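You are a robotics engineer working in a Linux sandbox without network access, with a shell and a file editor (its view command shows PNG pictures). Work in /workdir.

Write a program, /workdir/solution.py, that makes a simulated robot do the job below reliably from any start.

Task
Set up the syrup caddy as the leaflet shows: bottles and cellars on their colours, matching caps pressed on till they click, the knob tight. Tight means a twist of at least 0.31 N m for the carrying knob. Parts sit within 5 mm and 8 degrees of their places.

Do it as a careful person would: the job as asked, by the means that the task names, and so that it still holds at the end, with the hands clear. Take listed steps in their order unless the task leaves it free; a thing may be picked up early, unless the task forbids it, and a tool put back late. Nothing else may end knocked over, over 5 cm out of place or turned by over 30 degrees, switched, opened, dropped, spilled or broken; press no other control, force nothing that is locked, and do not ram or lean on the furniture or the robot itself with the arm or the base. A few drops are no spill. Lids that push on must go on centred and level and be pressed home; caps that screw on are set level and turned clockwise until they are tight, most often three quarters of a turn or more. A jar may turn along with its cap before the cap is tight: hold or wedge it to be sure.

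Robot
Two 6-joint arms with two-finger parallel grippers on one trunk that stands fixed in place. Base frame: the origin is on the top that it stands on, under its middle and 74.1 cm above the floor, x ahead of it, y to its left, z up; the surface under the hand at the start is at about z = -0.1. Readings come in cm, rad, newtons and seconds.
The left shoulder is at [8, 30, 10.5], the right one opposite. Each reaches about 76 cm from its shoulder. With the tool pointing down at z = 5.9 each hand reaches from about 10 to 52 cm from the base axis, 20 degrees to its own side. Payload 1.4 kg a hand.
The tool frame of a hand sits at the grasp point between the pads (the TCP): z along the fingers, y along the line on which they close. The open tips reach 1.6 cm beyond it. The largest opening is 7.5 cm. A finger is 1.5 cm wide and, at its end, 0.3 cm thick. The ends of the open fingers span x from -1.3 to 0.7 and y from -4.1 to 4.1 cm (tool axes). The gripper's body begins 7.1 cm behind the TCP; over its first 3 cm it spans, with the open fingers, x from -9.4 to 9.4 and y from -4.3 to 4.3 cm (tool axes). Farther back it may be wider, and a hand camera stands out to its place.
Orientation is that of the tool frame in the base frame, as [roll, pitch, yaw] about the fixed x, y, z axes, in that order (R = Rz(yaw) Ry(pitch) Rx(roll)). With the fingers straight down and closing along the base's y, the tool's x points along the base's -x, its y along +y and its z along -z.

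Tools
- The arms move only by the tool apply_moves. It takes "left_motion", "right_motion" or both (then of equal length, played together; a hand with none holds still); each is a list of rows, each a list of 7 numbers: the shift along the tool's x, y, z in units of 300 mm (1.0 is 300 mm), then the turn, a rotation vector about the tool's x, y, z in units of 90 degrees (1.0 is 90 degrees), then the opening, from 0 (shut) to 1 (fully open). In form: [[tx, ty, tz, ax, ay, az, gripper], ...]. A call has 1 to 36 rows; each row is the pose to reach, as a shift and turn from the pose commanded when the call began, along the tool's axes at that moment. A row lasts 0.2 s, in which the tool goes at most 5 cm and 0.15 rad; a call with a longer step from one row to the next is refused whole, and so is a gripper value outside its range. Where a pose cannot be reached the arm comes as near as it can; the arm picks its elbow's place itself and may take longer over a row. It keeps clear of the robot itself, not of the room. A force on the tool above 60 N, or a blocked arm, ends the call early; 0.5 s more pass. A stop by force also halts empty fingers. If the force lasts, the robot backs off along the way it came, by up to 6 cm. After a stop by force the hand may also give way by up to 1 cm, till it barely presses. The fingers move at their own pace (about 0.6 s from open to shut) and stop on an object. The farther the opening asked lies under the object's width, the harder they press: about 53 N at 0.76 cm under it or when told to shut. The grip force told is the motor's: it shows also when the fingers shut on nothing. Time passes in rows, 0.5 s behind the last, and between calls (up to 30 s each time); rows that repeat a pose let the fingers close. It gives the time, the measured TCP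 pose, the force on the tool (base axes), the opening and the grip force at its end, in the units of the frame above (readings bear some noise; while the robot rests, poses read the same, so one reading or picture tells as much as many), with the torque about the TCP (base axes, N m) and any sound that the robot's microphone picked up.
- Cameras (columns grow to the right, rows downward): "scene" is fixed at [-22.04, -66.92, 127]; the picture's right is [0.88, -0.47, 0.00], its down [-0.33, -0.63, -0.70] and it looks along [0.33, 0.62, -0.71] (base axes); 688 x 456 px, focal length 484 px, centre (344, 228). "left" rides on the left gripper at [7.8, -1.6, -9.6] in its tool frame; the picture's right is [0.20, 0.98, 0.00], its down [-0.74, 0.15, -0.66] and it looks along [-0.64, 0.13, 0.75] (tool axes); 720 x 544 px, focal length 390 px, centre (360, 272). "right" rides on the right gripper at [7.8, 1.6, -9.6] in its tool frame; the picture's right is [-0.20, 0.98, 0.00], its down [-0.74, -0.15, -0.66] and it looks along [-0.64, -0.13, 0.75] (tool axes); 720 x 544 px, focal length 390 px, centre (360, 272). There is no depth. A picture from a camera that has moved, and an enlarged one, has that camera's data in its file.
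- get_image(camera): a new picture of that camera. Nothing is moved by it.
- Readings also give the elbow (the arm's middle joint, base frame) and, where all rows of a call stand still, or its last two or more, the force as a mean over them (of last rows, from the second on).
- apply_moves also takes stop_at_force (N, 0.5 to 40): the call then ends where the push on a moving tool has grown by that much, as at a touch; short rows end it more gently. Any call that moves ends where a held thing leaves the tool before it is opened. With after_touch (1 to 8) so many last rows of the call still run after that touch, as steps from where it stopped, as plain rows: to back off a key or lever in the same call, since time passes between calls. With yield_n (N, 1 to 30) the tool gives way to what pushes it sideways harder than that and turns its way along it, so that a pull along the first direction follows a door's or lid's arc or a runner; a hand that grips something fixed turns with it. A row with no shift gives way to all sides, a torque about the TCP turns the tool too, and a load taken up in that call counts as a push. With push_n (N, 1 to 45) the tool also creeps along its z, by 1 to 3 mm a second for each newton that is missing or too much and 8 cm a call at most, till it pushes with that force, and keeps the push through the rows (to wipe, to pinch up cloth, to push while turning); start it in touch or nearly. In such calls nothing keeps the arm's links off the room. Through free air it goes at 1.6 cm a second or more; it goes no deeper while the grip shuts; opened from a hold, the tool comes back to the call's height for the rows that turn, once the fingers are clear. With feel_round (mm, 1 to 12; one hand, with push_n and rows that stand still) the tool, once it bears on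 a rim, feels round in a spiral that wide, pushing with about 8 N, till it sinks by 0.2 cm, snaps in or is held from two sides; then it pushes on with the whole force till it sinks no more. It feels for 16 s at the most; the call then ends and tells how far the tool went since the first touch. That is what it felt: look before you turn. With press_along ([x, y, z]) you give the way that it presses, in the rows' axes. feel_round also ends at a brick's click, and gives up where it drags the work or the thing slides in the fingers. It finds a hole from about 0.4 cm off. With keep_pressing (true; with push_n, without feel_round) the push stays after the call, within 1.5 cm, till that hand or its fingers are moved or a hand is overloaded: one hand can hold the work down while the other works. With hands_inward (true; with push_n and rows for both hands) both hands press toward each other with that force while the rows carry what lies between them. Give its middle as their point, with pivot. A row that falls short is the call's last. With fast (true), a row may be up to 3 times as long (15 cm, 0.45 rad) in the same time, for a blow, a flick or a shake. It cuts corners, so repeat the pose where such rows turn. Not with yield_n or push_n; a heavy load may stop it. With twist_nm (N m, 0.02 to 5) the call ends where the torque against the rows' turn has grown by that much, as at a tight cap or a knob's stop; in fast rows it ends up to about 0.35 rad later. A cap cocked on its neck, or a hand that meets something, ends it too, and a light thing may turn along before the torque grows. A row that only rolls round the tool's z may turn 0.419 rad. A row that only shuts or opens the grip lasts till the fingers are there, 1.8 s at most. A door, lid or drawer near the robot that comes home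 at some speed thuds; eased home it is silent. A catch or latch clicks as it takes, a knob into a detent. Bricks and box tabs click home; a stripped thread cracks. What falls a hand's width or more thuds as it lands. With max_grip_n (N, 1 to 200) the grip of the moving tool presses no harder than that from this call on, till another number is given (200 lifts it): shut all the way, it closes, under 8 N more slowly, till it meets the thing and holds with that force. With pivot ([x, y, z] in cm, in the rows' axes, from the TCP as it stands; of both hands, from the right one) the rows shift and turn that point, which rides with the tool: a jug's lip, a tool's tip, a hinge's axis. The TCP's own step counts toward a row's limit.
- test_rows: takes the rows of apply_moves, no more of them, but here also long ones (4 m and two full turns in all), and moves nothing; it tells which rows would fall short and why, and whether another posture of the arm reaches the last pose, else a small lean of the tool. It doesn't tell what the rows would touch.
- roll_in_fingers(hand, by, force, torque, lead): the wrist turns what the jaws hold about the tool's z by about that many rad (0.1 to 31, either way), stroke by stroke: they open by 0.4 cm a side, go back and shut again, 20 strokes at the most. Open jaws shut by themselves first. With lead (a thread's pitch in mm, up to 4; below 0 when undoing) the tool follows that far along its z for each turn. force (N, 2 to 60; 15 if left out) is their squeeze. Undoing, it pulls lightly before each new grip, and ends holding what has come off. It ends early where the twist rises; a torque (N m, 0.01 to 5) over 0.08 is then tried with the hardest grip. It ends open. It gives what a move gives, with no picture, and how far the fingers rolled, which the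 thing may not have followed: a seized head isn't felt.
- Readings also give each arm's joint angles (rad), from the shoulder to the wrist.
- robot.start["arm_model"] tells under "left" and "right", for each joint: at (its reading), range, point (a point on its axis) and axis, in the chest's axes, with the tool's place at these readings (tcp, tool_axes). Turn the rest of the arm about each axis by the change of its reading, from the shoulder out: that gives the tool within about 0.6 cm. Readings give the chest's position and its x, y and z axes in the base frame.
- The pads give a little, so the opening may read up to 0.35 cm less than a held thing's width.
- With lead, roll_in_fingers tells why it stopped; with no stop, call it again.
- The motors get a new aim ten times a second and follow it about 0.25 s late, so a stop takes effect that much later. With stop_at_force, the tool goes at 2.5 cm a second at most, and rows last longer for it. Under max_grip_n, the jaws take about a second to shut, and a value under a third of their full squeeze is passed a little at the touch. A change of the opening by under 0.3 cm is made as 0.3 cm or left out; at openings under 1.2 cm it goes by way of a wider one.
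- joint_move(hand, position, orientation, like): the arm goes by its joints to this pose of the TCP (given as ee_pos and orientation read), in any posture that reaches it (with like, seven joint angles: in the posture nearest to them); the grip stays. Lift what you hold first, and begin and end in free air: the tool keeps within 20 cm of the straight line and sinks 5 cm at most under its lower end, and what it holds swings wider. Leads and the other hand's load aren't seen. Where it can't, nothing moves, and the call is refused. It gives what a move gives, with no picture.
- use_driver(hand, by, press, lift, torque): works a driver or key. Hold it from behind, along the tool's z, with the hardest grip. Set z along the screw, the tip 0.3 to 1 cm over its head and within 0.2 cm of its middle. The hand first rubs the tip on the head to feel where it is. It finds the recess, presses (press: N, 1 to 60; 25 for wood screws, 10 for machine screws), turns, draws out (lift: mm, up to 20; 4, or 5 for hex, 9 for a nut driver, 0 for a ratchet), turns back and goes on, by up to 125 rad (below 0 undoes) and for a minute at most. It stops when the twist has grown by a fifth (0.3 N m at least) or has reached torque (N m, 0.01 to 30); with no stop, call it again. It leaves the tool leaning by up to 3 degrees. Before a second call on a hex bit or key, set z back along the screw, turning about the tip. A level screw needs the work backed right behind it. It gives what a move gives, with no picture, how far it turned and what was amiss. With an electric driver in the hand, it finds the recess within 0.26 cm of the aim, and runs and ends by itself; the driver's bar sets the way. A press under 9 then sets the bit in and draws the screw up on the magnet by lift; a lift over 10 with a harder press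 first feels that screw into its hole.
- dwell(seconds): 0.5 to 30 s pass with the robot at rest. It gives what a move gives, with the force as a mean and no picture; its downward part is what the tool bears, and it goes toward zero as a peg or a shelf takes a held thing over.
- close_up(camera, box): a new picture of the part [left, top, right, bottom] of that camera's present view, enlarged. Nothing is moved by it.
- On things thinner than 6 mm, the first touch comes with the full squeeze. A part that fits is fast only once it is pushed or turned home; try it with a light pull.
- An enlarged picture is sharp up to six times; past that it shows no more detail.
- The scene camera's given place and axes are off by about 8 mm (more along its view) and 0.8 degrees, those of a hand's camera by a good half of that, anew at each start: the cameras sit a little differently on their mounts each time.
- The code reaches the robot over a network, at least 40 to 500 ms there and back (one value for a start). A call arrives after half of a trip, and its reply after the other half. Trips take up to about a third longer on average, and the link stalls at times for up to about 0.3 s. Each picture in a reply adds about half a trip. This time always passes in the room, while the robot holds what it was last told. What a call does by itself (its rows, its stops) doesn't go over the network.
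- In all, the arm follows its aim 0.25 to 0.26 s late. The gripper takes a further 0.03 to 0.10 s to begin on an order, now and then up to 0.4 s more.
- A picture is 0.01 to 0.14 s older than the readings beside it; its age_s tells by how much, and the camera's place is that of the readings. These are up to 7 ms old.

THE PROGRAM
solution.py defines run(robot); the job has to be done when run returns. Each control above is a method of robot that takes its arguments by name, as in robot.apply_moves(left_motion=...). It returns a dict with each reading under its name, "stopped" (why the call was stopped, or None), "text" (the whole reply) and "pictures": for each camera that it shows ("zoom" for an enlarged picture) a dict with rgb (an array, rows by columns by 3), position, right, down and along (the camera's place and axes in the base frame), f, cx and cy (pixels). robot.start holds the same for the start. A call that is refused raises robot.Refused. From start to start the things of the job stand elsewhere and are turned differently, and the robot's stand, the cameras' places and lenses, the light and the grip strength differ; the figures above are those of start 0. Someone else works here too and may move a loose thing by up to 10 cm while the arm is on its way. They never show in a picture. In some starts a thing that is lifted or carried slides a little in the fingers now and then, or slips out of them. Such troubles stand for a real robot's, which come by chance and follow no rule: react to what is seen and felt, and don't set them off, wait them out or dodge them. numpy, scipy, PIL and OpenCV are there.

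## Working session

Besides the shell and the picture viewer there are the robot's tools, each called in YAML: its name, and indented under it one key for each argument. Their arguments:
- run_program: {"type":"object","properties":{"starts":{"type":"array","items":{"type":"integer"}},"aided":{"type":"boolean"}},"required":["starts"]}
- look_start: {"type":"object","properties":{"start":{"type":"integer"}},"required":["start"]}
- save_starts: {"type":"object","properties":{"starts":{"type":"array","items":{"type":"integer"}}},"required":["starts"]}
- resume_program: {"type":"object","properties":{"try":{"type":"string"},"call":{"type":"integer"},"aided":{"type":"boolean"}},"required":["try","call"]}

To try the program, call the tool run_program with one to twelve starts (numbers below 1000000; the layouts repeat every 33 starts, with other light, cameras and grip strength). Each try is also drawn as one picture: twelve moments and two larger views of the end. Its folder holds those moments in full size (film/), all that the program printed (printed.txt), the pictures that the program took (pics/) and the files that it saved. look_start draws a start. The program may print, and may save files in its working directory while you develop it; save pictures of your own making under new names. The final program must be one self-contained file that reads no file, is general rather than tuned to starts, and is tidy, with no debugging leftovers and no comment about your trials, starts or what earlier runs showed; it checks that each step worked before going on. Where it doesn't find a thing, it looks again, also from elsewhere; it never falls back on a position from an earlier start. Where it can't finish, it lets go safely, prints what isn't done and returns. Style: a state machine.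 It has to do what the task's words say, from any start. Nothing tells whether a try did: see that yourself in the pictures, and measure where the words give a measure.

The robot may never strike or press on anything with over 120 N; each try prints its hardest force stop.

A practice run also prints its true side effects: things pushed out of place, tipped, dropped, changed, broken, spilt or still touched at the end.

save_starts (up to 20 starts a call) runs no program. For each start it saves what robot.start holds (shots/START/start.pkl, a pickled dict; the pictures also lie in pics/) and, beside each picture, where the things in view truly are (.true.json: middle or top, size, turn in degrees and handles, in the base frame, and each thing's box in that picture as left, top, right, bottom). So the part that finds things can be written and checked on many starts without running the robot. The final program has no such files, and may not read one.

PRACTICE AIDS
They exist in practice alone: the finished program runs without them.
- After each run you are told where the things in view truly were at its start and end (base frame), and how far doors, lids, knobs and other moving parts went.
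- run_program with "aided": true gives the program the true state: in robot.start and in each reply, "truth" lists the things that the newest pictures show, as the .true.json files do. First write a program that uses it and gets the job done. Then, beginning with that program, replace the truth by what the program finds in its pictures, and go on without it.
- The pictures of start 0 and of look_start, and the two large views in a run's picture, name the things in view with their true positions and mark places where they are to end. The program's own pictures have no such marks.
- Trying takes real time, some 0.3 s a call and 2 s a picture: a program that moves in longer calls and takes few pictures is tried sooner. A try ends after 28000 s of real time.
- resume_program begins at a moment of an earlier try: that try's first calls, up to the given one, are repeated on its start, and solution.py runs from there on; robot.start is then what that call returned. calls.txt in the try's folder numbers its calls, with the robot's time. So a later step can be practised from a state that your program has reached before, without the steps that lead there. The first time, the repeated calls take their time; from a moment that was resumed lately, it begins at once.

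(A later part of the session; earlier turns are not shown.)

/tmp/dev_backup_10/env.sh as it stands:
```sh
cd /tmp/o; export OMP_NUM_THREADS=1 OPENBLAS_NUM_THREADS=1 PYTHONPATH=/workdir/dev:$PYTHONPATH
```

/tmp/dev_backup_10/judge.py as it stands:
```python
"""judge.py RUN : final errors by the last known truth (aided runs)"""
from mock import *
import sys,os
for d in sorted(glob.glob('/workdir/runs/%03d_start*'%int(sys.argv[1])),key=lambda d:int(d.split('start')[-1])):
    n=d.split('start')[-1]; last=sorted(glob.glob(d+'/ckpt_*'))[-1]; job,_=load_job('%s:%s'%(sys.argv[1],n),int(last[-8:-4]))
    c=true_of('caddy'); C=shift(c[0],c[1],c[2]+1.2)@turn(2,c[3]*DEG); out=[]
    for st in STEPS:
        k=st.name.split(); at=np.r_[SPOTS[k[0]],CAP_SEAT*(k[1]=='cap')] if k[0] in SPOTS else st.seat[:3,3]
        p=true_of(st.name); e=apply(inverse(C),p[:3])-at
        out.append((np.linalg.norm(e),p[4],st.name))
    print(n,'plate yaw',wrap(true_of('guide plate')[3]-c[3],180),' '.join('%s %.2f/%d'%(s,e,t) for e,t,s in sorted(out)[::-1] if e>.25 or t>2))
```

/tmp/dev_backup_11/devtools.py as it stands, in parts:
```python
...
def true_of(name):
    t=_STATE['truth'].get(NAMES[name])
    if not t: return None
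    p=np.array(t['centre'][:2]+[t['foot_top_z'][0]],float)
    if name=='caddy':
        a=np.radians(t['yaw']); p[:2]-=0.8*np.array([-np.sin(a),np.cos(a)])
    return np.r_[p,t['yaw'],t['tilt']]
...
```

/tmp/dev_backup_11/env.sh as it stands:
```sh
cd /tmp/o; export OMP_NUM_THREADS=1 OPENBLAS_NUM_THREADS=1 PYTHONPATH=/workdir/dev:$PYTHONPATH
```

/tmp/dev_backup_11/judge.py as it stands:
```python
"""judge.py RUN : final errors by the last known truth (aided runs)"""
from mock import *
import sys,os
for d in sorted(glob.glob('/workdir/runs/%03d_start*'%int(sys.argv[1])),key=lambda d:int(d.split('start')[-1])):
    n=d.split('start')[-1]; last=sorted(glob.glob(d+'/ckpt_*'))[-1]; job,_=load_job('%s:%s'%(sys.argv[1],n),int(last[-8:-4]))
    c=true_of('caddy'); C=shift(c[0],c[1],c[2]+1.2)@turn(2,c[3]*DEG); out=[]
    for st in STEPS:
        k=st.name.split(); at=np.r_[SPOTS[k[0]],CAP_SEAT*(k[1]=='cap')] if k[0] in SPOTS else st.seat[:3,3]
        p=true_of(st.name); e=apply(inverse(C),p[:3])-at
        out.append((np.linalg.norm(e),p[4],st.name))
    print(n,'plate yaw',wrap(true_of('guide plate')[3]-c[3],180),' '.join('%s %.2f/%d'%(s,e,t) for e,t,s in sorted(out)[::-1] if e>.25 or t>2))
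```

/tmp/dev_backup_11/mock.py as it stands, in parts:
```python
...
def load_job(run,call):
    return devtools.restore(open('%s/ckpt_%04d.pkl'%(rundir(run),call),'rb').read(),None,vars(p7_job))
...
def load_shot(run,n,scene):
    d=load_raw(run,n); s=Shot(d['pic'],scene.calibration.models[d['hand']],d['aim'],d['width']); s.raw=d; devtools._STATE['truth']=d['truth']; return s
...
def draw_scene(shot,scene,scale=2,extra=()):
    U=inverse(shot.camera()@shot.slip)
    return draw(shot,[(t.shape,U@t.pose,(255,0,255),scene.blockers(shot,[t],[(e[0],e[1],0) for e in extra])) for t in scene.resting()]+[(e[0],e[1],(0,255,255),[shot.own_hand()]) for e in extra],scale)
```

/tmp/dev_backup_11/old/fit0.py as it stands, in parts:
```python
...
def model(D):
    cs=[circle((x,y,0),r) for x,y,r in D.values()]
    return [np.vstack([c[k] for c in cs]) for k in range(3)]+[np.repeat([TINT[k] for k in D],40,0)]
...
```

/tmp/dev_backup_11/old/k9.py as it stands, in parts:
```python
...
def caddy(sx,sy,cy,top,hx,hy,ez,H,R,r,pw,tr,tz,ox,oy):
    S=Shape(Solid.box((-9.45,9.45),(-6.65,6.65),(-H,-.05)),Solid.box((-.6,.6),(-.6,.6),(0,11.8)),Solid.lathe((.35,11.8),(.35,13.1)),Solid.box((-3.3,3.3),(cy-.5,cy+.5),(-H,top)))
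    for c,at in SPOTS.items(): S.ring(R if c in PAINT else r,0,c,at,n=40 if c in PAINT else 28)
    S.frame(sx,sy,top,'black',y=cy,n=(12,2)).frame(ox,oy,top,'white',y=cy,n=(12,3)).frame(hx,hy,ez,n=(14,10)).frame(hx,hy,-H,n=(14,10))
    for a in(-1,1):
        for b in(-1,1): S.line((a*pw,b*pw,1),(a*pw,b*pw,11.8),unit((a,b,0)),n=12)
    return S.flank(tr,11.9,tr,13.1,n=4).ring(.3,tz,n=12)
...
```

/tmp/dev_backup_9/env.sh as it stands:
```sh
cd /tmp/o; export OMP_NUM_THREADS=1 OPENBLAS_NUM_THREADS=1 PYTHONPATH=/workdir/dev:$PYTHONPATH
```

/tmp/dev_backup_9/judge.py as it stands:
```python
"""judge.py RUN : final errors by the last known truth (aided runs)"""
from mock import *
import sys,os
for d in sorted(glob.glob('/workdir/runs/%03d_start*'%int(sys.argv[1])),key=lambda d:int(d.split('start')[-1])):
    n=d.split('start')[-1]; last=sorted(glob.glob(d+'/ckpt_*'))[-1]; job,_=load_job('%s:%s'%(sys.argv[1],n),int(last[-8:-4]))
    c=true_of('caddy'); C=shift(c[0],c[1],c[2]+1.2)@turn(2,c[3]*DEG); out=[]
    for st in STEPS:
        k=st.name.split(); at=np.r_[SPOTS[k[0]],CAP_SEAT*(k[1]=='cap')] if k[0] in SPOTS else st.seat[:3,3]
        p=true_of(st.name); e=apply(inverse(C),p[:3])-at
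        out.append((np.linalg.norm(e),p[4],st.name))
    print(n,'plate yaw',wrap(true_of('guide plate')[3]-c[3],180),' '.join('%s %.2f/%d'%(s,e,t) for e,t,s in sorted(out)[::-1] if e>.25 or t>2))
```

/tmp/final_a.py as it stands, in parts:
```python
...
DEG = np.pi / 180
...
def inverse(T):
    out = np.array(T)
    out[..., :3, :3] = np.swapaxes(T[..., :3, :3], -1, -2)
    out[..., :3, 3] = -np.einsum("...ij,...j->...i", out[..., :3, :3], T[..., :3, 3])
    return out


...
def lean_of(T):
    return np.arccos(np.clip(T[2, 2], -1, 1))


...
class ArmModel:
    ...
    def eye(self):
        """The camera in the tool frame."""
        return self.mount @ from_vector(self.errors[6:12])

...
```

```bash
cd /workdir/dev; . ./env.sh; python /workdir/dev/judge.py 59; cd /workdir/runs; grep -n "=====.*green cap" 059_start243/trace.txt; awk '/===== pick green cap/{f=1} /===== pick sign/{f=0} f' 059_start243/trace.txt | cut -c1-220 | head -130
```

```text
232 plate yaw -1.0 black cellar 0.30/0
233 plate yaw -1.0 green cap 0.31/0 green bottle 0.31/0 blue cap 0.30/0 blue bottle 0.30/0 yellow cap 0.30/0 yellow bottle 0.30/0
235 plate yaw 0.0 red cap 0.30/0 red bottle 0.30/0
237 plate yaw -1.0 
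238 plate yaw 1.0 yellow cap 0.27/0 yellow bottle 0.27/0 black cellar 0.26/0
239 plate yaw 0.0 
240 plate yaw -1.0 
243 plate yaw -2.0 black cellar 0.36/0 red cap 0.30/0 red bottle 0.30/0
244 plate yaw -1.0 black cellar 0.36/0 white cellar 0.32/0 blue cap 0.27/0 blue bottle 0.27/0
246 plate yaw 0.0 sign 0.10/3
248 plate yaw -2.0 
249 plate yaw -1.0 blue cap 0.27/0 blue bottle 0.27/0 sign 0.22/3
549:[533|1029|90] ===== pick green cap
560:[541|1044|92] ===== line_up green cap
571:[546|1051|93] ===== insert green cap
605:[576|1101|93] ===== recover green cap
606:[577|1103|94] ===== survey green cap
608:[577|1103|94] ===== line_up green cap
619:[581|1107|95] ===== insert green cap
676:[635|1196|95] ===== recover green cap
677:[636|1198|95] ===== survey green cap
684:[643|1219|106] ===== line_up green cap
695:[649|1239|107] ===== insert green cap
702:[654|1247|108] ===== press green cap
705:[657|1252|108] ===== release green cap
706:[659|1254|108] ===== check green cap
711:[660|1254|108] ===== next_step green cap
[533|1029|90] ===== pick green cap
[533|1029|91] grasp left rank 0 score -0.54 tilt 12 take -0.35 set -0.16 slide 0.0 False
[535|1034|91] shot 87 left
[535|1034|92] hover (100, 0.74) [-0. -0.  0. -0. -0. -0.]
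[535|1034|92] review [] 0 0
[537|1036|92] shot 88 left
[537|1036|92] hover (100, 0.73) [ 0.03 -0.02  0.02  0.    0.    0.  ]
[537|1036|92] review [] 0 0
[538|1038|92]    settle [-0.02  0.02  0.28] [ 0.04  0.55 -0.15 -0.03  0.19 -0.07]
[539|1040|92]    settle [ 0.01  0.09 -0.07] [-0.18  0.39 -0.11 -0.03 -0.2  -0.28]
[540|1042|92] gripped 3.65 3.80 25.70 [ 0.01  0.08 -0.06]
[541|1044|92] ===== line_up green cap
[543|1047|92] shot 89 left
[543|1047|92] in hand (43, 0.81, array([-0.02,  0.01, -0.06, -0.04, -0.01,  0.  ])) (43, 0.79, array([-0.01,  0.  , -0.07, -0.08, -0.03, -0.  ])) [  33.1   -1.1   11.8 -133.     0. ]
[543|1047|92] follow (207, 0.81, array([-0.04, -0.07, -0.  , -0.  ,  0.14, -0.36])) (207, 0.83, array([-0.05, -0.09, -0.  , -0.06,  0.18, -0.36]))
[543|1047|93] review [] 161 0.88
[543|1047|93]    settle [-0.1   0.1   0.05] [ 0.01  0.66 -1.12  0.48 -0.03  0.27]
[544|1050|93]    settle [ 0.16 -0.14  0.16] [-0.06  0.04  0.23 -0.16 -0.21  0.1 ]
[546|1051|93] shot 90 left
[546|1051|93] in hand (40, 0.82, array([-0.  ,  0.01, -0.  , -0.05,  0.01,  0.  ])) (40, 0.82, array([-0.  ,  0.01,  0.  , -0.04,  0.  , -0.  ])) [  33.2   -1.2   11.3 -134.     1. ]
[546|1051|93] follow (204, 0.82, array([-0.06, -0.  ,  0.01,  0.02, -0.  , -0.05])) (203, 0.84, array([-0.06,  0.01,  0.01,  0.06, -0.01, -0.1 ]))
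[546|1051|93] review [] 158 0.90
[546|1051|93] ===== insert green cap
[546|1051|93]    settle [-0.01  0.    0.22] [-0.08 -0.36 -0.12  0.08 -0.35 -0.15]
[547|1054|93]    settle [-0.02 -0.1   0.08] [ 0.04 -0.33  0.03  0.1  -0.26 -0.17]
[548|1055|93]    settle [-0.06  0.14 -0.02] [-0.05 -0.06 -0.42  0.18 -0.33  0.01]
[550|1058|93] peck [0. 0.] [-0.03  0.1   0.38] [ 0.01 -0.21 -0.04] [ 0.2 -1.3  3. ]
[550|1058|93]    settle [ 0.06 -0.25 -0.39] [ 0.09  0.25  0.41 -0.23 -0.03  0.11]
[551|1060|93]    settle [-0.02  0.04 -0.1 ] [-0.01  0.09  0.43 -0.32 -0.24  0.09]
[552|1061|93]    settle [-0.08  0.08 -0.33] [ 0.02 -0.09 -0.02 -0.2  -0.19 -0.13]
[554|1065|93] peck [-0.05  0.04] [-0.05 -0.01  0.07] [-0. -0. -0.] [ 2.4 -1.9  3.4]
[554|1065|93]    settle [-0.06  0.13 -0.35] [ 0.04  0.14  0.72 -0.76 -0.08  0.15]
[555|1066|93]    settle [ 0.13  0.02 -0.23] [-0.03  0.1   0.23 -0.16  0.02  0.12]
[556|1068|93]    settle [-0.17  0.02 -0.23] [ 0.08 -0.04 -0.05 -0.18  0.07  0.2 ]
[558|1071|93] peck [ 0.01 -0.09] [-0.01 -0.    0.14] [-0.03 -0.02 -0.03] [ 1.3 -1.7  3.1]
[558|1071|93]    settle [-0.09 -0.2  -0.38] [ 0.    0.49  0.17 -0.25 -0.21 -0.  ]
[559|1073|93]    settle [ 0.06  0.01 -0.31] [-0.06  0.26 -0.21  0.13 -0.35 -0.2 ]
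[560|1074|93]    settle [ 0.01 -0.02 -0.02] [ 0.04  0.1  -0.04  0.05  0.02  0.16]
[561|1076|93] peck [0.07 0.09] [ 0.01 -0.02  0.33] [-0.1   0.04 -0.04] [0.4 0.  6.4]
[561|1076|93]    settle [ 0.09  0.15 -0.39] [ 0.14  0.27  0.97 -1.03  0.31  0.19]
[562|1078|93]    settle [ 0.07 -0.04 -0.37] [-0.04  0.09  0.4  -0.36 -0.13 -0.01]
[563|1080|93]    settle [ 0.08  0.13 -0.27] [-0.18 -0.13  0.13 -0.22 -0.27 -0.29]
[565|1083|93] peck [-0.13 -0.02] [0.03 0.04 0.1 ] [-0.11 -0.09 -0.03] [ 1.  -0.1  3.9]
[565|1083|93]    settle [-0.35 -0.03 -0.38] [ 0.05  0.34  0.43 -0.44 -0.09  0.2 ]
[566|1084|93]    settle [-0.09 -0.02 -0.2 ] [ 0.06  0.24  0.12 -0.27 -0.24 -0.04]
[567|1086|93]    settle [-0.15 -0.12 -0.26] [ 0.19 -0.07  0.02 -0.2  -0.33 -0.05]
[569|1089|93] peck [ 0.12 -0.08] [-0.03 -0.09  0.16] [ 0.11  0.07 -0.06] [-0.8  1.2  2.5]
[569|1089|93]    settle [ 0.27 -0.16 -0.41] [ 0.07  0.39  0.38 -0.32  0.19  0.21]
[570|1091|93]    settle [ 0.05  0.02 -0.38] [-0.09  0.35 -0.44  0.4  -0.29 -0.19]
[571|1093|93]    settle [ 0.06  0.09 -0.05] [-0.1   0.21 -0.36  0.25 -0.14 -0.06]
[573|1096|93] peck [-0.04  0.15] [0.05 0.03 0.48] [ 0.01  0.03 -0.05] [ 0.5 -0.6  5.8]
[573|1096|93]    settle [ 0.05  0.34 -0.4 ] [-0.11  0.74  0.4  -0.33 -0.25  0.  ]
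[574|1098|93]    settle [-0.02  0.05 -0.41] [-0.04  0.78 -0.61  0.42 -0.15 -0.17]
[575|1099|93]    settle [-0.03  0.01 -0.19] [-0.03  0.13 -0.03 -0.13 -0.18  0.04]
[576|1101|93] peck [-0.08 -0.15] [-0.03  0.01  0.16] [-0.08 -0.03 -0.06] [ 0.9 -0.8  4.3]
[576|1101|93] TROUBLE insert the green cap does not go in [  33.1   -1.3   10.7 -133.     1. ]
[576|1101|93] ===== recover green cap
[577|1103|94] ===== survey green cap
[577|1103|94] memory 323.34
[577|1103|94] ===== line_up green cap
[579|1104|94] shot 91 left
[579|1104|94] in hand (44, 0.77, array([ 0.  , -0.  , -0.01,  0.06, -0.13,  0.  ])) (43, 0.77, array([ 0.  , -0.  , -0.01,  0.04, -0.16, -0.  ])) [  33.    -1.2   11.6 -133.     0. ]
[579|1104|94] follow (207, 0.82, array([-0.1 ,  0.05,  0.02,  0.06,  0.  ,  0.03])) (207, 0.84, array([-0.09,  0.08,  0.02,  0.17, -0.02, -0.06]))
[579|1104|94] review [] 158 0.89
[579|1104|94]    settle [-0.14 -0.07 -0.17] [ 0.04 -0.41  0.29 -0.41 -0.    0.29]
[580|1107|94]    settle [ 0.01  0.03 -0.06] [-0.07 -0.17 -0.23 -0.03 -0.39 -0.16]
[581|1107|94] shot 92 left
[581|1107|94] in hand (41, 0.8, array([ 0.  ,  0.  , -0.  , -0.02, -0.07,  0.  ])) (40, 0.78, array([ 0.  ,  0.  , -0.  , -0.05, -0.09, -0.  ])) [  33.2   -1.1   11.7 -134.     0. ]
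[581|1107|95] follow (200, 0.86, array([-0.07,  0.06, -0.03, -0.  , -0.02, -0.01])) (200, 0.87, array([-0.06,  0.07, -0.03,  0.07, -0.05, -0.07]))
[581|1107|95] review [] 158 0.90
[581|1107|95] ===== insert green cap
[581|1107|95]    settle [-0.    0.05  0.62] [-0.07 -0.17 -0.23 -0.03 -0.39 -0.16]
[582|1109|95]    settle [ 0.02  0.03 -0.07] [-0.04  0.01 -0.69  0.35 -0.24  0.03]
[583|1110|95] peck [0. 0.] [0.02 0.03 0.28] [-0.03  0.02 -0.  ] [ 0.3 -0.8  2.8]
[583|1110|95]    settle [ 0.02 -0.02 -0.35] [ 0.    0.5  -0.11 -0.22 -0.06  0.23]
[584|1112|95]    settle [ 0.05 -0.01 -0.04] [-0.04  0.33  0.04 -0.24 -0.18 -0.04]
[585|1114|95]    settle [ 0.12 -0.03 -0.17] [-0.09  0.09  0.01 -0.01 -0.3  -0.33]
[587|1117|95] peck [-0.05  0.04] [0.08 0.03 0.28] [0.07 0.22 0.02] [ 2.1 -2.3  4.7]
[587|1117|95]    settle [ 0.02  0.35 -0.33] [-0.26  0.98  0.08 -0.3  -0.14  0.01]
[588|1119|95]    settle [ 0.07 -0.17 -0.34] [-0.14  0.28  0.4  -0.19 -0.29 -0.01]
[589|1120|95]    settle [-0.06  0.17 -0.3 ] [-0.08  0.35 -0.41  0.13 -0.1  -0.08]
[591|1124|95] peck [ 0.01 -0.09] [-0.1  -0.02  0.38] [-0.03  0.02  0.  ] [ 2.2 -1.9  6.3]
[591|1124|95]    settle [-0.09 -0.16 -0.35] [-0.01  0.68  0.83 -0.9  -0.29 -0.01]
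[592|1125|95]    settle [ 0.03 -0.18 -0.39] [ 0.09  0.17  0.73 -0.49 -0.25 -0.15]
[593|1127|95]    settle [ 0.02  0.15 -0.31] [-0.07  0.32 -0.25  0.13 -0.41 -0.16]
[595|1130|95] peck [0.07 0.09] [0.07 0.13 0.2 ] [-0.12 -0.04 -0.03] [ 1.  -1.   5.9]
[595|1130|95]    settle [ 0.08  0.07 -0.38] [ 0.09  0.53  0.74 -0.81  0.02 -0.1 ]
[596|1132|95]    settle [ 0.05  0.02 -0.37] [ 0.    0.3   0.23 -0.33  0.04  0.2 ]
[597|1134|95]    settle [ 0.06  0.01 -0.36] [-0.08 -0.05 -0.03 -0.06 -0.25 -0.24]
[599|1137|95] peck [-0.13 -0.02] [0.01 0.02 0.07] [-0.11 -0.08  0.02] [ 1.2 -0.5  4.1]
[599|1137|95]    settle [-0.36 -0.02 -0.33] [ 0.07  0.59  0.15 -0.26 -0.18  0.07]
[600|1138|95]    settle [-0.   -0.05 -0.36] [ 0.06  0.33 -0.29  0.17 -0.27 -0.18]
[601|1140|95]    settle [ 0.04  0.12 -0.11] [-0.06  0.16 -0.29  0.02 -0.3  -0.15]
[603|1143|95] peck [ 0.12 -0.08] [0.14 0.1  0.41] [-0.09  0.04 -0.  ] [-0.3 -1.   5.7]
[603|1143|95]    settle [ 0.07 -0.19 -0.35] [-0.    0.94  0.14 -0.36  0.03  0.22]
[604|1145|95]    settle [-0.1  -0.12 -0.35] [ 0.16  0.8  -0.46  0.18  0.05  0.03]
[605|1147|95]    settle [ 0.12  0.12 -0.31] [-0.09  0.24 -0.32  0.03 -0.14 -0.01]
[607|1150|95] peck [-0.04  0.15] [ 0.03 -0.02  0.04] [-0.11 -0.07 -0.01] [ 0.8 -0.5  5. ]
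[607|1150|95]    settle [-0.07  0.23 -0.36] [ 0.11  0.29  0.61 -0.71  0.06  0.29]
[608|1152|95]    settle [ 0.07 -0.01 -0.36] [ 0.01  0.42 -0.43  0.28 -0.11 -0.21]
[609|1153|95]    settle [-0.12 -0.04 -0.15] [ 0.17 -0.08  0.02 -0.21  0.18  0.2 ]
[611|1156|95] peck [-0.08 -0.15] [-0.03 -0.09  0.1 ] [-0.07 -0.01 -0.02] [ 0.7 -2.   5.1]
[611|1156|95]    settle [-0.32 -0.22 -0.37] [ 0.02  0.09  0.67 -0.69 -0.32  0.02]
[612|1158|95]    settle [ 0.1   0.11 -0.35] [-0.04 -0.03  0.07 -0.21 -0.19 -0.28]
[613|1160|95]    settle [-0.15 -0.08 -0.16] [ 0.2  -0.01 -0.32  0.05  0.14  0.11]
[615|1163|95] peck [0.17 0.06] [-0.14 -0.02  0.26] [ 0.01  0.05 -0.02] [-3.4  3.2 -1.1]
[615|1163|95]    settle [ 0.36  0.04 -0.37] [ 0.05  0.78 -0.28 -0.18  0.11  0.33]
[616|1165|95]    settle [ 0.07 -0.11 -0.33] [ 0.05  0.16 -0.1  -0.08 -0.04 -0.26]
[617|1167|95]    settle [-0.13 -0.01 -0.35] [ 0.07 -0.03 -0.58  0.17 -0.15 -0.09]
[619|1170|95] peck [-0.18  0.07] [0.1  0.02 0.28] [-0.18 -0.1  -0.01] [ 1.  -1.7  3.6]
[619|1170|95]    settle [-0.44  0.16 -0.36] [ 0.14  0.65 -0.1  -0.13  0.02  0.12]
[620|1172|95]    settle [-0.05 -0.15 -0.31] [ 0.14  0.19 -0.11  0.04 -0.18  0.17]
[621|1173|95]    settle [ 0.07  0.13 -0.05] [ 0.02 -0.22  0.45 -0.52  0.01  0.09]
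[623|1176|95] peck [ 0.09 -0.18] [ 0.02 -0.03  0.05] [-0.1  -0.04  0.02] [ 0.7 -0.3  2.5]
[623|1176|95]    settle [-0.08 -0.42 -0.33] [ 0.12  0.52  0.07 -0.16 -0.1  -0.02]
[624|1178|95]    settle [-0.1   0.04 -0.34] [ 0.1   0.55 -0.76  0.32 -0.17 -0.17]
[625|1180|95]    settle [ 0.09 -0.05 -0.09] [ 0.04  0.31 -0.62  0.42 -0.05  0.16]
[627|1183|95] peck [0.06 0.2 ] [0.09 0.04 0.36] [-0.03  0.05 -0.01] [1.8 0.6 3.5]
[627|1183|95]    settle [ 0.23  0.36 -0.36] [-0.01  0.8   0.06 -0.32  0.03  0.07]
[628|1185|95]    settle [ 0.05 -0.08 -0.35] [-0.03  0.25  0.12 -0.16 -0.15 -0.07]
[629|1186|95]    settle [-0.01  0.02 -0.34] [-0.06 -0.21  0.07 -0.17 -0.38 -0.24]
[631|1190|95] peck [-0.19 -0.11] [-0.04  0.    0.04] [-0.05 -0.1   0.03] [ 0.1 -0.7  2.9]
[631|1190|95]    settle [-0.47 -0.16 -0.32] [ 0.13  0.43  0.16 -0.17  0.16  0.34]
[632|1191|95]    settle [ 0.02  0.07 -0.18] [-0.01  0.42 -0.25  0.09 -0.1  -0.09]
[633|1193|95]    settle [-0.03  0.07 -0.27] [-0.05  0.01 -0.22 -0.09 -0.25 -0.21]
[635|1196|95] peck [ 0.23 -0.05] [ 0.05 -0.06  0.31] [-0.1  -0.06  0.  ] [ 0.8 -1.3  5.4]
[635|1196|95] TROUBLE insert the green cap does not go in [  33.4   -1.2   10.7 -133.     1. ]
[635|1196|95] ===== recover green cap
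[636|1198|95] ===== survey green cap
[636|1198|95] memory 323.34
```

```bash
cd /workdir/dev; . ./env.sh; sed -n 677,712p /workdir/runs/059_start243/trace.txt | cut -c1-220; cat > /tmp/o/a.py <<'EOF'
from mock import *
for n,ck in ((89,541),(90,546),(91,577),(92,581),(96,643),(97,649)):
    job,_=load_job('59:243',ck); s=load_shot('59:243',n,job.scene)
    print(n,s.raw['load'],[ (k,true_of(k)) for k in ('green bottle','green cap','caddy','guide plate')])
    sc=job.scene
    print('   rel est',(sc.things['green bottle'].pose-sc.caddy.pose)[:3,3],lean_of(sc.things['green bottle'].pose)/DEG, 'true',(true_of('green bottle')-true_of('caddy'))[:3])
    if s.raw['load']:
        cv2.imwrite('/tmp/o/s%d.png'%n,draw_scene(s,sc,2,[(sc.things['green cap'].shape,inverse(s.model.eye())@s.raw['load_pose'])]))
EOF
python /tmp/o/a.py; grep -n "Step(" /workdir/dev/p*.py | head -20
```

```text
[636|1198|95] ===== survey green cap
[636|1198|95] memory 323.34
[639|1207|96] shot 93 right
[641|1214|97] shot 94 right
[643|1219|97] shot 95 right
[643|1219|105] find caddy [(0.84, [29.9, 4.6])]
[643|1219|105] assembly [29.92  4.57] -89.56 [ 29.9   4.5  -0.1 -90.    0. ]
[643|1219|106] ===== line_up green cap
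[646|1235|106] shot 96 left
[646|1235|106] in hand (52, 0.79, array([-0.  , -0.  , -0.01,  0.09, -0.38,  0.  ])) (52, 0.77, array([-0.  , -0.  , -0.01,  0.11, -0.47, -0.  ])) [  32.6   -1.2   11.9 -133.     0. ]
[646|1235|107] follow (222, 1.0, array([ 0.07, -0.03,  0.  , -0.08, -0.17, -0.21])) (224, 0.98, array([ 0.09, -0.02, -0.  , -0.05, -0.23, -0.32]))
[646|1235|107] review [('green bottle', 31, 0.54)] 195 0.82
[646|1235|107]    settle [-0.14  0.3   0.08] [-0.04  0.73 -0.99  0.16  0.08  0.27]
[647|1237|107]    settle [ 0.18 -0.2   0.23] [-0.05  0.4   0.03 -0.08 -0.14 -0.19]
[649|1239|107] shot 97 left
[649|1239|107] in hand (56, 0.79, array([ 0.  , -0.  ,  0.  ,  0.27,  0.08, -0.  ])) (56, 0.8, array([-0.  , -0.  ,  0.01,  0.28,  0.07, -0.01])) [  32.7   -1.5   11.3 -133.     1. ]
[649|1239|107] follow (206, 0.96, array([ 0.08, -0.09, -0.01, -0.05, -0.08, -0.16])) (206, 1.01, array([ 0.09, -0.08, -0.01, -0.04, -0.14, -0.26]))
[649|1239|107] review [] 157 0.89
[649|1239|107] ===== insert green cap
[649|1239|107]    settle [-0.05  0.01  0.26] [ 0.07  0.24 -0.66  0.37  0.03  0.09]
[650|1241|107]    settle [ 0.05  0.03 -0.05] [-0.1  -0.08 -0.27  0.05 -0.39 -0.14]
[651|1242|107]    settle [0.1  0.1  0.06] [-0.13  0.19 -0.6   0.31 -0.18 -0.16]
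[653|1246|107] peck [0. 0.] [-0.05 -0.01  0.61] [-0.06 -0.1  -0.84] [-0.1 -0.7  0.7]
[653|1246|107] to spot [-2.99  6.09]
[654|1247|107] down 0.00 [-0.03 -0.11  0.06] [ 1.5 -1.3  1.3]
[654|1247|108] ===== press green cap
[656|1250|108]    heard ['heard: snap']
[656|1250|108] press 12 [-0.12 -0.09 -0.22] [ 0.11 -0.15 -0.03] [ 0.3 -0.6 13.4] 3.60
[657|1252|108] ===== release green cap
[659|1254|108] ===== check green cap
[660|1254|108] shot 98 left
[660|1254|108] follow (262, 0.71, array([ 0.04, -0.05, -0.03, -0.15, -0.06, -0.1 ])) (264, 0.72, array([ 0.06, -0.06, -0.05, -0.21, -0.1 , -0.25]))
[660|1254|108] check (82, 0.6463414634146342, 18) [ 0.04 -0.07 -0.02] 0.76 [  32.8   -1.5    9.5 -133.     0. ] [ 29.9   4.5  -0.1 -90.    0. ]
[660|1254|108] review [('green bottle', 30, 0.52)] 246 0.73
[660|1254|108] ===== next_step green cap
[660|1254|108] ===== pick blue cap
89 green cap [('green bottle', array([  32.8,   -1.5,    1.1, -152. ,    0. ])), ('green cap', array([  33.1,   -1.1,   11.8, -133. ,    0. ])), ('caddy', array([ 29.8,   4.5,  -0.1, -90. ,   0. ])), ('guide plate', array([ 29.8,   4.5,   3.7, -92. ,   0. ]))]
   rel est [ 3.44 -5.8  -0.01] 0.2920903007374977 true [ 3.  -6.   1.2]
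90 green cap [('green bottle', array([  32.8,   -1.5,    1.1, -152. ,    0. ])), ('green cap', array([  33.2,   -1.2,   11.3, -134. ,    1. ])), ('caddy', array([ 29.8,   4.5,  -0.1, -90. ,   0. ])), ('guide plate', array([ 29.8,   4.5,   3.7, -92. ,   0. ]))]
   rel est [ 3.44 -5.8  -0.01] 0.2920903007374977 true [ 3.  -6.   1.2]
91 green cap [('green bottle', array([  32.8,   -1.5,    1.1, -152. ,    0. ])), ('green cap', array([  33. ,   -1.2,   11.6, -133. ,    0. ])), ('caddy', array([ 29.9,   4.5,  -0.1, -90. ,   0. ])), ('guide plate', array([ 29.8,   4.5,   3.7, -92. ,   0. ]))]
   rel est [ 3.44 -5.8  -0.01] 0.2920903007374977 true [ 2.9 -6.   1.2]
92 green cap [('green bottle', array([  32.8,   -1.5,    1.1, -152. ,    0. ])), ('green cap', array([  33.2,   -1.1,   11.7, -134. ,    0. ])), ('caddy', array([ 29.9,   4.5,  -0.1, -90. ,   0. ])), ('guide plate', array([ 29.8,   4.5,   3.7, -92. ,   0. ]))]
   rel est [ 3.44 -5.8  -0.01] 0.2920903007374977 true [ 2.9 -6.   1.2]
96 green cap [('green bottle', array([  32.8,   -1.5,    1.1, -152. ,    0. ])), ('green cap', array([  32.6,   -1.2,   11.9, -133. ,    0. ])), ('caddy', array([ 29.9,   4.5,  -0.1, -90. ,   0. ])), ('guide plate', array([ 29.8,   4.5,   3.7, -92. ,   0. ]))]
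   rel est [ 3.08 -6.01  0.09] 0.7249382061292535 true [ 2.9 -6.   1.2]
97 green cap [('green bottle', array([  32.8,   -1.5,    1.1, -152. ,    0. ])), ('green cap', array([  32.7,   -1.5,   11.3, -133. ,    1. ])), ('caddy', array([ 29.9,   4.5,  -0.1, -90. ,   0. ])), ('guide plate', array([ 29.8,   4.5,   3.7, -92. ,   0. ]))]
   rel est [ 3.08 -6.01  0.09] 0.7184853922041594 true [ 2.9 -6.   1.2]
/workdir/dev/p6_plan.py:21:    Step("short spacer", "caddy", (0, 0, 0), POST, 0.06, [(1.6, 2.6), (2.1, 2.6)], slide=7.0),
/workdir/dev/p6_plan.py:22:    Step("guide plate", "caddy", (0, 0, SHORT_SPACER), POST, 0.04, [(2.0, 2.6)], slide=4.0),
/workdir/dev/p6_plan.py:23:    *[Step(colour + " cellar", "guide plate", (*SPOTS[colour], -SHORT_SPACER), [PLATE_THICKNESS], 0.12,
/workdir/dev/p6_plan.py:25:    Step("long spacer", "caddy", (0, 0, SHORT_SPACER + PLATE_HUB), POST, 0.06, [(4.5, 2.6)], slide=2.0),
/workdir/dev/p6_plan.py:26:    Step("knob", "caddy", (0, 0, KNOB_SEAT), [POST_TOP], 0.06, [(2.7, 3.6)], finish="screw"),
/workdir/dev/p6_plan.py:27:    *[Step(colour + " bottle", "guide plate", (*SPOTS[colour], -SHORT_SPACER), [PLATE_THICKNESS, -0.1], 0.1,
/workdir/dev/p6_plan.py:29:    *[Step(colour + " cap", colour + " bottle", (0, 0, CAP_SEAT), [BOTTLE_HEIGHT], 0.08,
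/workdir/dev/p6_plan.py:31:    Step("sign", "caddy", (0, SLOT_Y, 0), [SLOT_TOP], 0.08, [(6.2, 0.4, 0), (6.9, 0.4, 0), (6.2, 6.0, 90)]),
/workdir/dev/p6_plan.py:432:        grasp = self.grasp(Step(step.name, None, (0, 0, 0), [1.0], 0.0, grips), thing, spot)
```

View /tmp/o/s90.png

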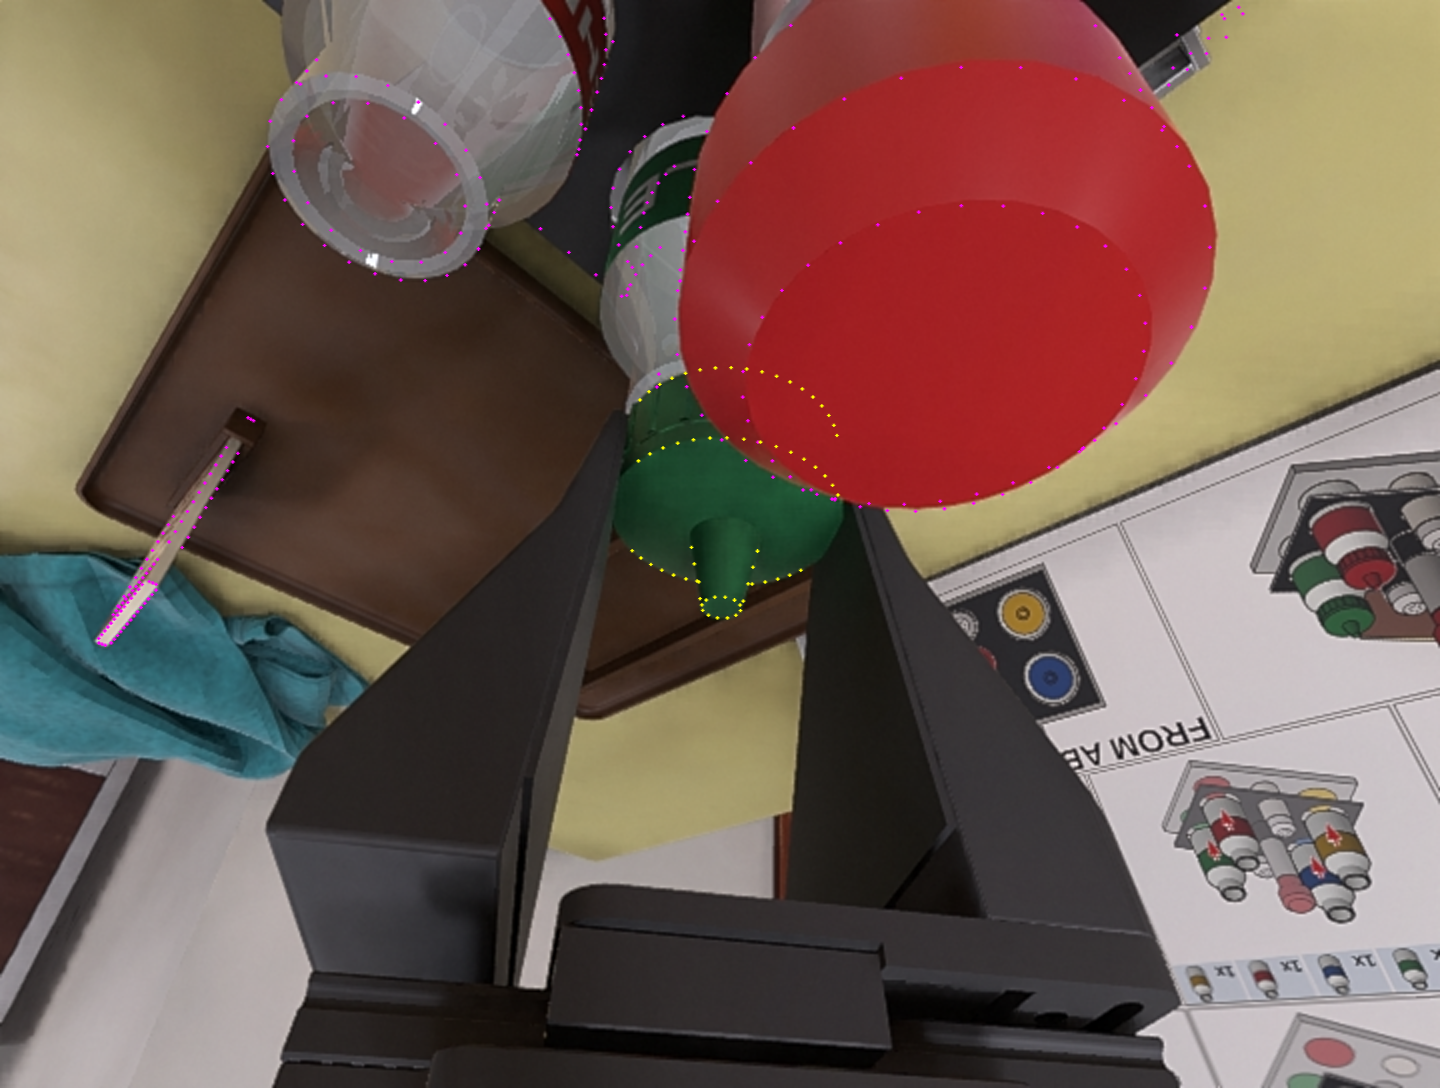

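```bash
cd /workdir/runs; awk '/===== pick green bottle/{f=1} /===== pick green cap/{f=0} f' 059_start243/trace.txt | grep -v settle | cut -c1-220 | head -130; sed -n 1,128p ../dev/p4_scene.py
```

```text
[445|875|73] ===== pick green bottle
[445|875|74] grasp left rank 0 score -0.23 tilt 8 take -0.00 set -0.19 slide 0.0 False
[448|885|74] shot 71 left
[448|885|75] hover (102, 0.9694989106753813) [ 0.    0.   -0.02  0.    0.   -0.  ]
[448|885|75] review [] 260 0.81
[452|892|75] gripped 4.40 4.60 31.20 [0.01 0.04 0.03]
[453|894|75] ===== line_up green bottle
[455|899|75] shot 72 left
[455|899|75] in hand (89, 0.92, array([-0.1 , -0.  , -0.06,  0.5 , -0.29,  0.01])) (90, 0.91, array([-0.1 , -0.  , -0.06,  0.5 , -0.35,  0.  ])) [  32.8   -1.5    5.3 -152.     1. ]
[455|899|75] follow (197, 1.02, array([ 0.  ,  0.01, -0.04, -0.03, -0.08, -0.05])) (197, 1.01, array([ 0.  ,  0.01, -0.04, -0.03, -0.09, -0.07]))
[455|899|76] review [] 157 0.92
[458|903|76] shot 73 left
[458|903|76] in hand (90, 0.9, array([ 0.  , -0.  , -0.01,  0.  , -0.14, -0.  ])) (90, 0.89, array([ 0.  , -0.  , -0.01,  0.02, -0.15, -0.  ])) [  32.7   -1.5    4.7 -153.     0. ]
[458|903|76] follow (201, 1.02, array([-0.02,  0.04, -0.01,  0.03, -0.07, -0.02])) (201, 1.03, array([-0.02,  0.04, -0.01,  0.03, -0.07, -0.03]))
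[458|903|76] review [] 150 0.93
[458|903|76] ===== insert green bottle
[462|910|76] peck [0. 0.] [0.13 0.09 0.48] [-0.02  0.08 -0.76] [ 1.8 -1.1 -0.2]
[462|910|76] to spot [0.23 0.11]
[465|914|76] at spot [-0.04 -0.02  0.57] [ 0.4  0.1 -0.8]
[466|915|76] down 0.00 [0.02 0.04 0.07] [-0.1  0.1  0.3]
[466|915|76] ===== release green bottle
[468|918|76] ===== check green bottle
[469|918|76] shot 74 left
[469|918|77] follow (288, 0.69, array([ 0.04, -0.03, -0.03, -0.02,  0.01, -0.09])) (281, 0.71, array([-0.04, -0.09, -0.04, -0.23,  0.3 ,  1.7 ]))
[469|918|77] SLID
[469|918|77] check (100, 0.7777777777777777, 5) [-0.15  0.17  0.03] 0.33 [  32.8   -1.5    1.1 -152.     0. ] [ 29.9   4.5  -0.1 -90.    0. ]
[469|918|77] review [] 244 0.81
[469|918|77] ===== next_step green bottle
[469|918|77] ===== pick blue bottle
[469|918|78] grasp left rank 0 score -0.67 tilt 8 take -0.30 set -0.33 slide 0.0 False
[471|924|78] shot 75 left
[471|924|78] hover (100, 0.9555555555555555) [ 0.    0.02  0.08 -0.   -0.    0.  ]
[471|924|78] review [] 0 0
[473|928|78] gripped 4.50 4.60 30.90 [-0.08 -0.1  -0.13]
[474|930|78] ===== line_up blue bottle
[476|934|79] shot 76 left
[476|934|79] in hand (90, 0.96, array([-0.04,  0.01, -0.06, -0.72,  0.19,  0.01])) (90, 0.95, array([-0.05,  0.02, -0.06, -0.72,  0.22,  0.03])) [ 33.   10.5   4.9 -65.    1. ]
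[476|934|79] follow (146, 0.76, array([-0.05,  0.05,  0.04, -0.  , -0.11, -0.02])) (151, 0.72, array([ 0.01,  0.1 ,  0.05,  0.23, -0.32,  0.53]))
[476|934|80] review [] 110 0.85
[478|937|80] shot 77 left
[478|937|80] in hand (90, 1.01, array([ 0.  , -0.  , -0.  ,  0.01, -0.02, -0.01])) (90, 0.98, array([ 0.  , -0.  , -0.01,  0.03, -0.04,  0.  ])) [ 33.   10.4   5.  -65.    0. ]
[478|937|80] follow (160, 0.85, array([-0.01,  0.05, -0.02, -0.01,  0.01, -0.05])) (160, 0.84, array([-0.01,  0.05, -0.02, -0.  ,  0.01, -0.07]))
[478|937|80] review [] 115 0.90
[478|937|80] ===== insert blue bottle
[482|944|80] peck [0. 0.] [-0.01  0.16  0.37] [ 0.11 -0.01 -0.53] [ 1.3 -1.   0. ]
[482|944|80] to spot [-0.43  0.24]
[485|948|80] at spot [0.16 0.01 0.43] [ 1.4  0.2 -0.2]
[486|949|80] down 0.00 [0.14 0.01 0.18] [ 0.1 -0.2  0. ]
[486|949|80] ===== release blue bottle
[488|952|80] ===== check blue bottle
[489|952|80] shot 78 left
[489|952|81] follow (250, 0.58, array([-0.03,  0.02,  0.01, -0.17, -0.08,  0.08])) (259, 0.74, array([-0.07,  0.22,  0.01,  0.56,  0.06,  2.35]))
[489|952|81] SLID
[489|952|81] check (102, 0.8823529411764706, 5) [-0.2  -0.06  0.01] 0.52 [ 33.   10.5   1.1 -65.    0. ] [ 29.8   4.5  -0.1 -90.    0. ]
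[489|952|81] review [] 227 0.90
[489|952|81] ===== next_step blue bottle
[489|952|81] ===== pick red bottle
[489|952|82] grasp left rank 1 score -0.71 tilt 12 take -0.12 set -0.06 slide 0.0 False
[491|958|82] shot 79 left
[491|958|82] hover (100, 0.911111111111111) [-0.04  0.01  0.04 -0.   -0.    0.  ]
[491|958|82] review [] 0 0
[495|964|82] gripped 2.80 2.95 25.90 [ 0.08 -0.08  0.08]
[496|966|82] ===== line_up red bottle
[498|974|83] shot 80 left
[498|974|84] in hand (83, 1.02, array([-0.04,  0.  , -0.07,  0.13,  0.05, -0.  ])) (83, 1.03, array([-0.04, -0.  , -0.07,  0.11,  0.03,  0.  ])) [ 26.7  -1.3   5.2 176.    0. ]
[498|974|84] follow (201, 0.76, array([ 0.05, -0.07, -0.01,  0.1 ,  0.15, -0.07])) (198, 0.76, array([ 0.06, -0.06, -0.01,  0.12,  0.11, -0.25]))
[498|974|84] review [] 145 0.83
[501|977|84] shot 81 left
[501|977|84] in hand (83, 1.04, array([ 0.  , -0.  , -0.  , -0.  , -0.05, -0.  ])) (83, 1.03, array([ 0.  , -0.  , -0.  ,  0.01, -0.06, -0.  ])) [ 26.5  -1.4   4.8 176.    0. ]
[501|977|84] follow (211, 0.72, array([ 0.  ,  0.  ,  0.  ,  0.  ,  0.03, -0.02])) (211, 0.71, array([ 0.  ,  0.01,  0.01,  0.02,  0.03, -0.06]))
[501|977|85] review [] 140 0.84
[501|977|85] ===== insert red bottle
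[505|985|85] peck [0. 0.] [ 0.14 -0.07  0.71] [-0.02  0.11 -0.65] [ 1.   0.2 -0.4]
[505|985|85] to spot [ 0.74 -0.22]
[508|989|85] at spot [-0.04  0.09  0.29] [ 1.5 -2.3  0.6]
[509|990|85] down 0.00 [-0.07  0.05  0.01] [ 0.4 -2.   0.6]
[509|990|85] ===== release red bottle
[511|992|85] ===== check red bottle
[512|992|85] shot 82 left
[512|992|85] follow (296, 0.51, array([ 0.03, -0.07, -0.01,  0.02,  0.05,  0.  ])) (296, 0.75, array([ 0.11, -0.11,  0.01, -0.07, -0.3 ,  1.31]))
[512|992|85] SLID
[512|992|85] check (102, 0.9912854030501089, 6) [0.17 0.14 0.03] 0.34 [ 26.6  -1.5   1.1 176.    0. ] [ 29.9   4.5  -0.1 -90.    0. ]
[512|992|85] review [] 227 0.90
[512|992|85] ===== next_step red bottle
[512|992|85] ===== pick yellow bottle
[512|992|87] grasp left rank 0 score -0.57 tilt 40 take -0.01 set -0.02 slide 0.0 False
[514|999|87] shot 83 left
[514|999|87] hover (84, 0.9126984126984127) [-0.01 -0.02  0.02 -0.   -0.   -0.  ]
[514|999|87] review [] 0 0
[517|1005|87] gripped 4.40 4.60 25.90 [ 0.01  0.1  -0.2 ]
[518|1007|87] ===== line_up yellow bottle
[520|1011|88] shot 84 left
[520|1011|88] in hand (75, 0.77, array([-0.23,  0.03, -0.06,  0.65,  1.16, -0.01])) (75, 0.81, array([ 0.05, -0.02, -0.21,  0.49, -0.69, -0.02])) [  26.6   10.7    5.  -115.     1. ]
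[520|1011|88] follow (364, 0.39, array([ 0.06,  0.03,  0.06, -0.02,  0.14, -0.12])) (365, 0.39, array([ 0.1 ,  0.09,  0.06,  0.2 ,  0.04, -0.57]))
[520|1011|88] review [] 276 0.81
[522|1013|88] shot 85 left
[522|1013|88] in hand (75, 0.81, array([ 0.11, -0.02, -0.05,  0.03, -0.51, -0.01])) (75, 0.81, array([ 0.09, -0.02, -0.05, -0.05, -0.63,  0.02])) [  26.7   10.7    5.  -116.     1. ]
[522|1013|89] follow (368, 0.63, array([-0.02,  0.09,  0.04, -0.05, -0.03,  0.  ])) (369, 0.63, array([-0.01,  0.11,  0.04,  0.05, -0.08,  0.11]))
[522|1013|89] review [] 272 0.79
[522|1013|89] ===== insert yellow bottle
[526|1020|89] peck [0. 0.] [ 0.03 -0.03  0.32] [ 0.01 -0.01 -0.58] [ 0.8 -1.7 -0.4]
[526|1020|89] to spot [-0.69 -0.36]
[529|1025|89] at spot [0.12 0.05 0.48] [ 1.3 -0.2  1.2]
[530|1026|89] down 0.00 [ 0.1  -0.07  0.12] [ 1.1  0.7 -0.6]
[530|1026|89] ===== release yellow bottle
[532|1029|89] ===== check yellow bottle
[533|1029|89] shot 86 left
[533|1029|89] follow (515, 0.55, array([-0.02,  0.07,  0.  ,  0.01, -0.01,  0.02])) (518, 0.56, array([-0.02,  0.08,  0.01,  0.03,  0.04, -0.06]))
[533|1029|90] check (104, 0.8760683760683761, 10) [0.27 0.07 0.02] 0.64 [  26.8   10.4    1.1 -115.     0. ] [ 29.8   4.5  -0.1 -90.    0. ]
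[533|1029|90] review [] 468 0.82
[533|1029|90] ===== next_step yellow bottle
from p3_calib import *  # DEV


# --------------------------------------------------------------- the scene

class Thing:
    """One part of the caddy. Its landmark is None while it is held or not found."""

    def __init__(self, name, shape, rest=TRAY_FLOOR, unevenness=(0.03, 0.15)):
        self.name, self.shape, self.rest, self.unevenness = name, shape, rest, unevenness
        self.rim = TRAY_RIMS[not name.endswith(("cap", "bottle", "cellar"))]
        self.wobble = 2.5 if name == "sign" else 0.5    # by how many degrees it may lean on its seat
        self.parts = [self]                         # the things that it is made of
        self.mark, self.held = None, False
        self.last_seen = None                       # where it was when it got lost
        self.placed, self.fastened = False, False   # on the caddy; screwed tight or clicked home there

    @property
    def pose(self):
        return self.mark.pose

    def rests_at(self, pose, shifted, turned, unevenness=None):
        """From now on it is expected at the pose, give or take so many cm and degrees on the level."""
        height, lean = unevenness or self.unevenness
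        self.mark = Landmark(pose, level_spread(pose, (shifted, shifted, height), (lean, lean, turned)))
        self.held = False

    def toppled(self):
        return lean_of(self.pose) > 45 * DEG

    def lying(self, lean=90):
        """Its pose when it has toppled so far, with its middle over the origin."""
        T = turn(0, lean * DEG) @ shift(*-self.shape.middle)
        return shift(z=-apply(T, self.shape.corners)[:, 2].min()) @ T

    def lose(self, pose):
        self.mark, self.held, self.placed, self.last_seen = None, False, False, pose


def make_things():
    """The caddy's base, its plate and the other parts, the easiest to tell apart first."""
    return ([Thing("caddy", caddy_shape(), BASE_HEIGHT, (0.02, 0.05)),
             Thing("guide plate", plate_shape(), TRAY_RIBS, (0.25, 2.0))]
            + [Thing(colour + " cap", cap_shape(colour)) for colour in PAINT]
            + [Thing(colour + " bottle", bottle_shape(colour)) for colour in PAINT]
            + [Thing("knob", knob_shape()), Thing("sign", sign_shape(), unevenness=(0.05, 2.0)),
               Thing("short spacer", spacer_shape(SHORT_SPACER)), Thing("long spacer", spacer_shape(LONG_SPACER)),
               Thing("black cellar", cellar_shape()), Thing("white cellar", cellar_shape())])


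class Chart:
    """What several shots show on level planes over the table."""

    STEP, CORNER, SIZE = 0.17, np.array([8.0, -66.0]), (330, 750)

    def __init__(self, shots):
        self.shots, self.maps = [(shot, shot.view.free(shot.own_hand())) for shot in shots], {}
        self.xy = np.moveaxis(np.indices(self.SIZE), 0, -1) * self.STEP + self.CORNER

    def blur(self, image, cm):
        return cv2.GaussianBlur(image, (0, 0), cm / self.STEP)

    def ring_response(self, image, r):
        """How well the image's edges run round each point at this radius."""
        dy, dx = np.gradient(self.blur(image, 0.7 * self.STEP), axis=(0, 1))
        power = (dx * dx + dy * dy).sum(-1) + (1.5 + 0.007 * image.sum(-1)) ** 2
        offset = np.arange(-int(r / self.STEP) - 2, int(r / self.STEP) + 3)
        place = offset[None] + 1j * offset[:, None]
        ring = np.exp(-(np.abs(place) - r / self.STEP) ** 2 / 0.8)
        ring = ring / ring.sum() * np.exp(2j * np.angle(place))
        return (cv2.filter2D((dx * dx - dy * dy).sum(-1) / power, -1, ring.real)
                + cv2.filter2D(2 * (dx * dy).sum(-1) / power, -1, ring.imag))

    def response(self, image, paint, r):
        if paint in PAINT:
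            return has_paint(image, *PAINT[paint]).astype(np.float32)
        if paint:
            grey = image.mean(-1)
            return np.clip(3 * (grey - self.blur(grey, 0.6)) / (grey + 30), 0, 1)
        return self.ring_response(image, r)

    def clue_map(self, clue):
        if clue not in self.maps:
            paint, r, z = clue
            total, weights = np.zeros((2,) + self.SIZE, np.float32)
            for shot, free in self.shots:
                camera = shot.camera()
                xy = self.xy + r * unit(camera[:2, 3] - self.xy) if paint and r else self.xy
                unturn = inverse(camera)
                points = xy @ unturn[:3, :2].T + unturn[:3, 2] * z + unturn[:3, 3]
                uv = shot.view.project(points).astype(np.float32)
                pixel = (points * points).sum(-1) / (shot.view.f * max(camera[2, 3] - z, 1.0))
                weight = cv2.remap(free, uv, None, cv2.INTER_LINEAR) * np.minimum(0.15 / pixel, 1) ** 2
                if weight.max() < 0.1:
                    continue
                part = ndimage.find_objects((weight > 0.03).astype(int))[0]
                image = shot.view.sample(uv[part])
                if min(image.shape[:2]) > 8:
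                    total[part] += weight[part] * cv2.dilate(self.response(image, paint, r), np.ones((3, 3)))
                    weights[part] += weight[part]
            mean = total / (weights + 0.15)
            if paint:
                mean = self.blur(mean ** 2, 0.2) - self.blur(mean ** 2, 2.0) if r else self.blur(mean ** 2, 0.7)
            self.maps[clue] = mean
        return self.maps[clue]

    def candidates(self, clues, symmetry, z, taken=(), count=8):
        """The most likely poses of a thing with these clues that stands at this height, outside the taken circles."""
        best, heading = np.full(self.SIZE, -1.0, np.float32), np.zeros(self.SIZE)
        for yaw in np.arange(0, max(symmetry, 0.01), 3 * DEG):
            score = 0
            for (paint, r, height), at in clues:
                row, column = apply(turn(2, yaw), at)[:2] / self.STEP
                score += cv2.warpAffine(self.clue_map((paint, r, round(z + height, 2))),
                                        np.array([[1, 0, -column], [0, 1, -row]]), self.SIZE[::-1])
            heading[score > best], best = yaw, np.maximum(best, score)
        poses = []
        for centre, radius in taken:
            best[np.linalg.norm(self.xy - centre, axis=-1) < radius] = -1
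        for _ in range(count):
            k = np.unravel_index(best.argmax(), self.SIZE)
            if best[k] > 0.12 * len(clues):
                poses.append(shift(*self.xy[k], z) @ turn(2, heading[k]))
            best[np.linalg.norm(self.xy - self.xy[k], axis=-1) < 1.5] = -1
        return poses


class Scene:
```

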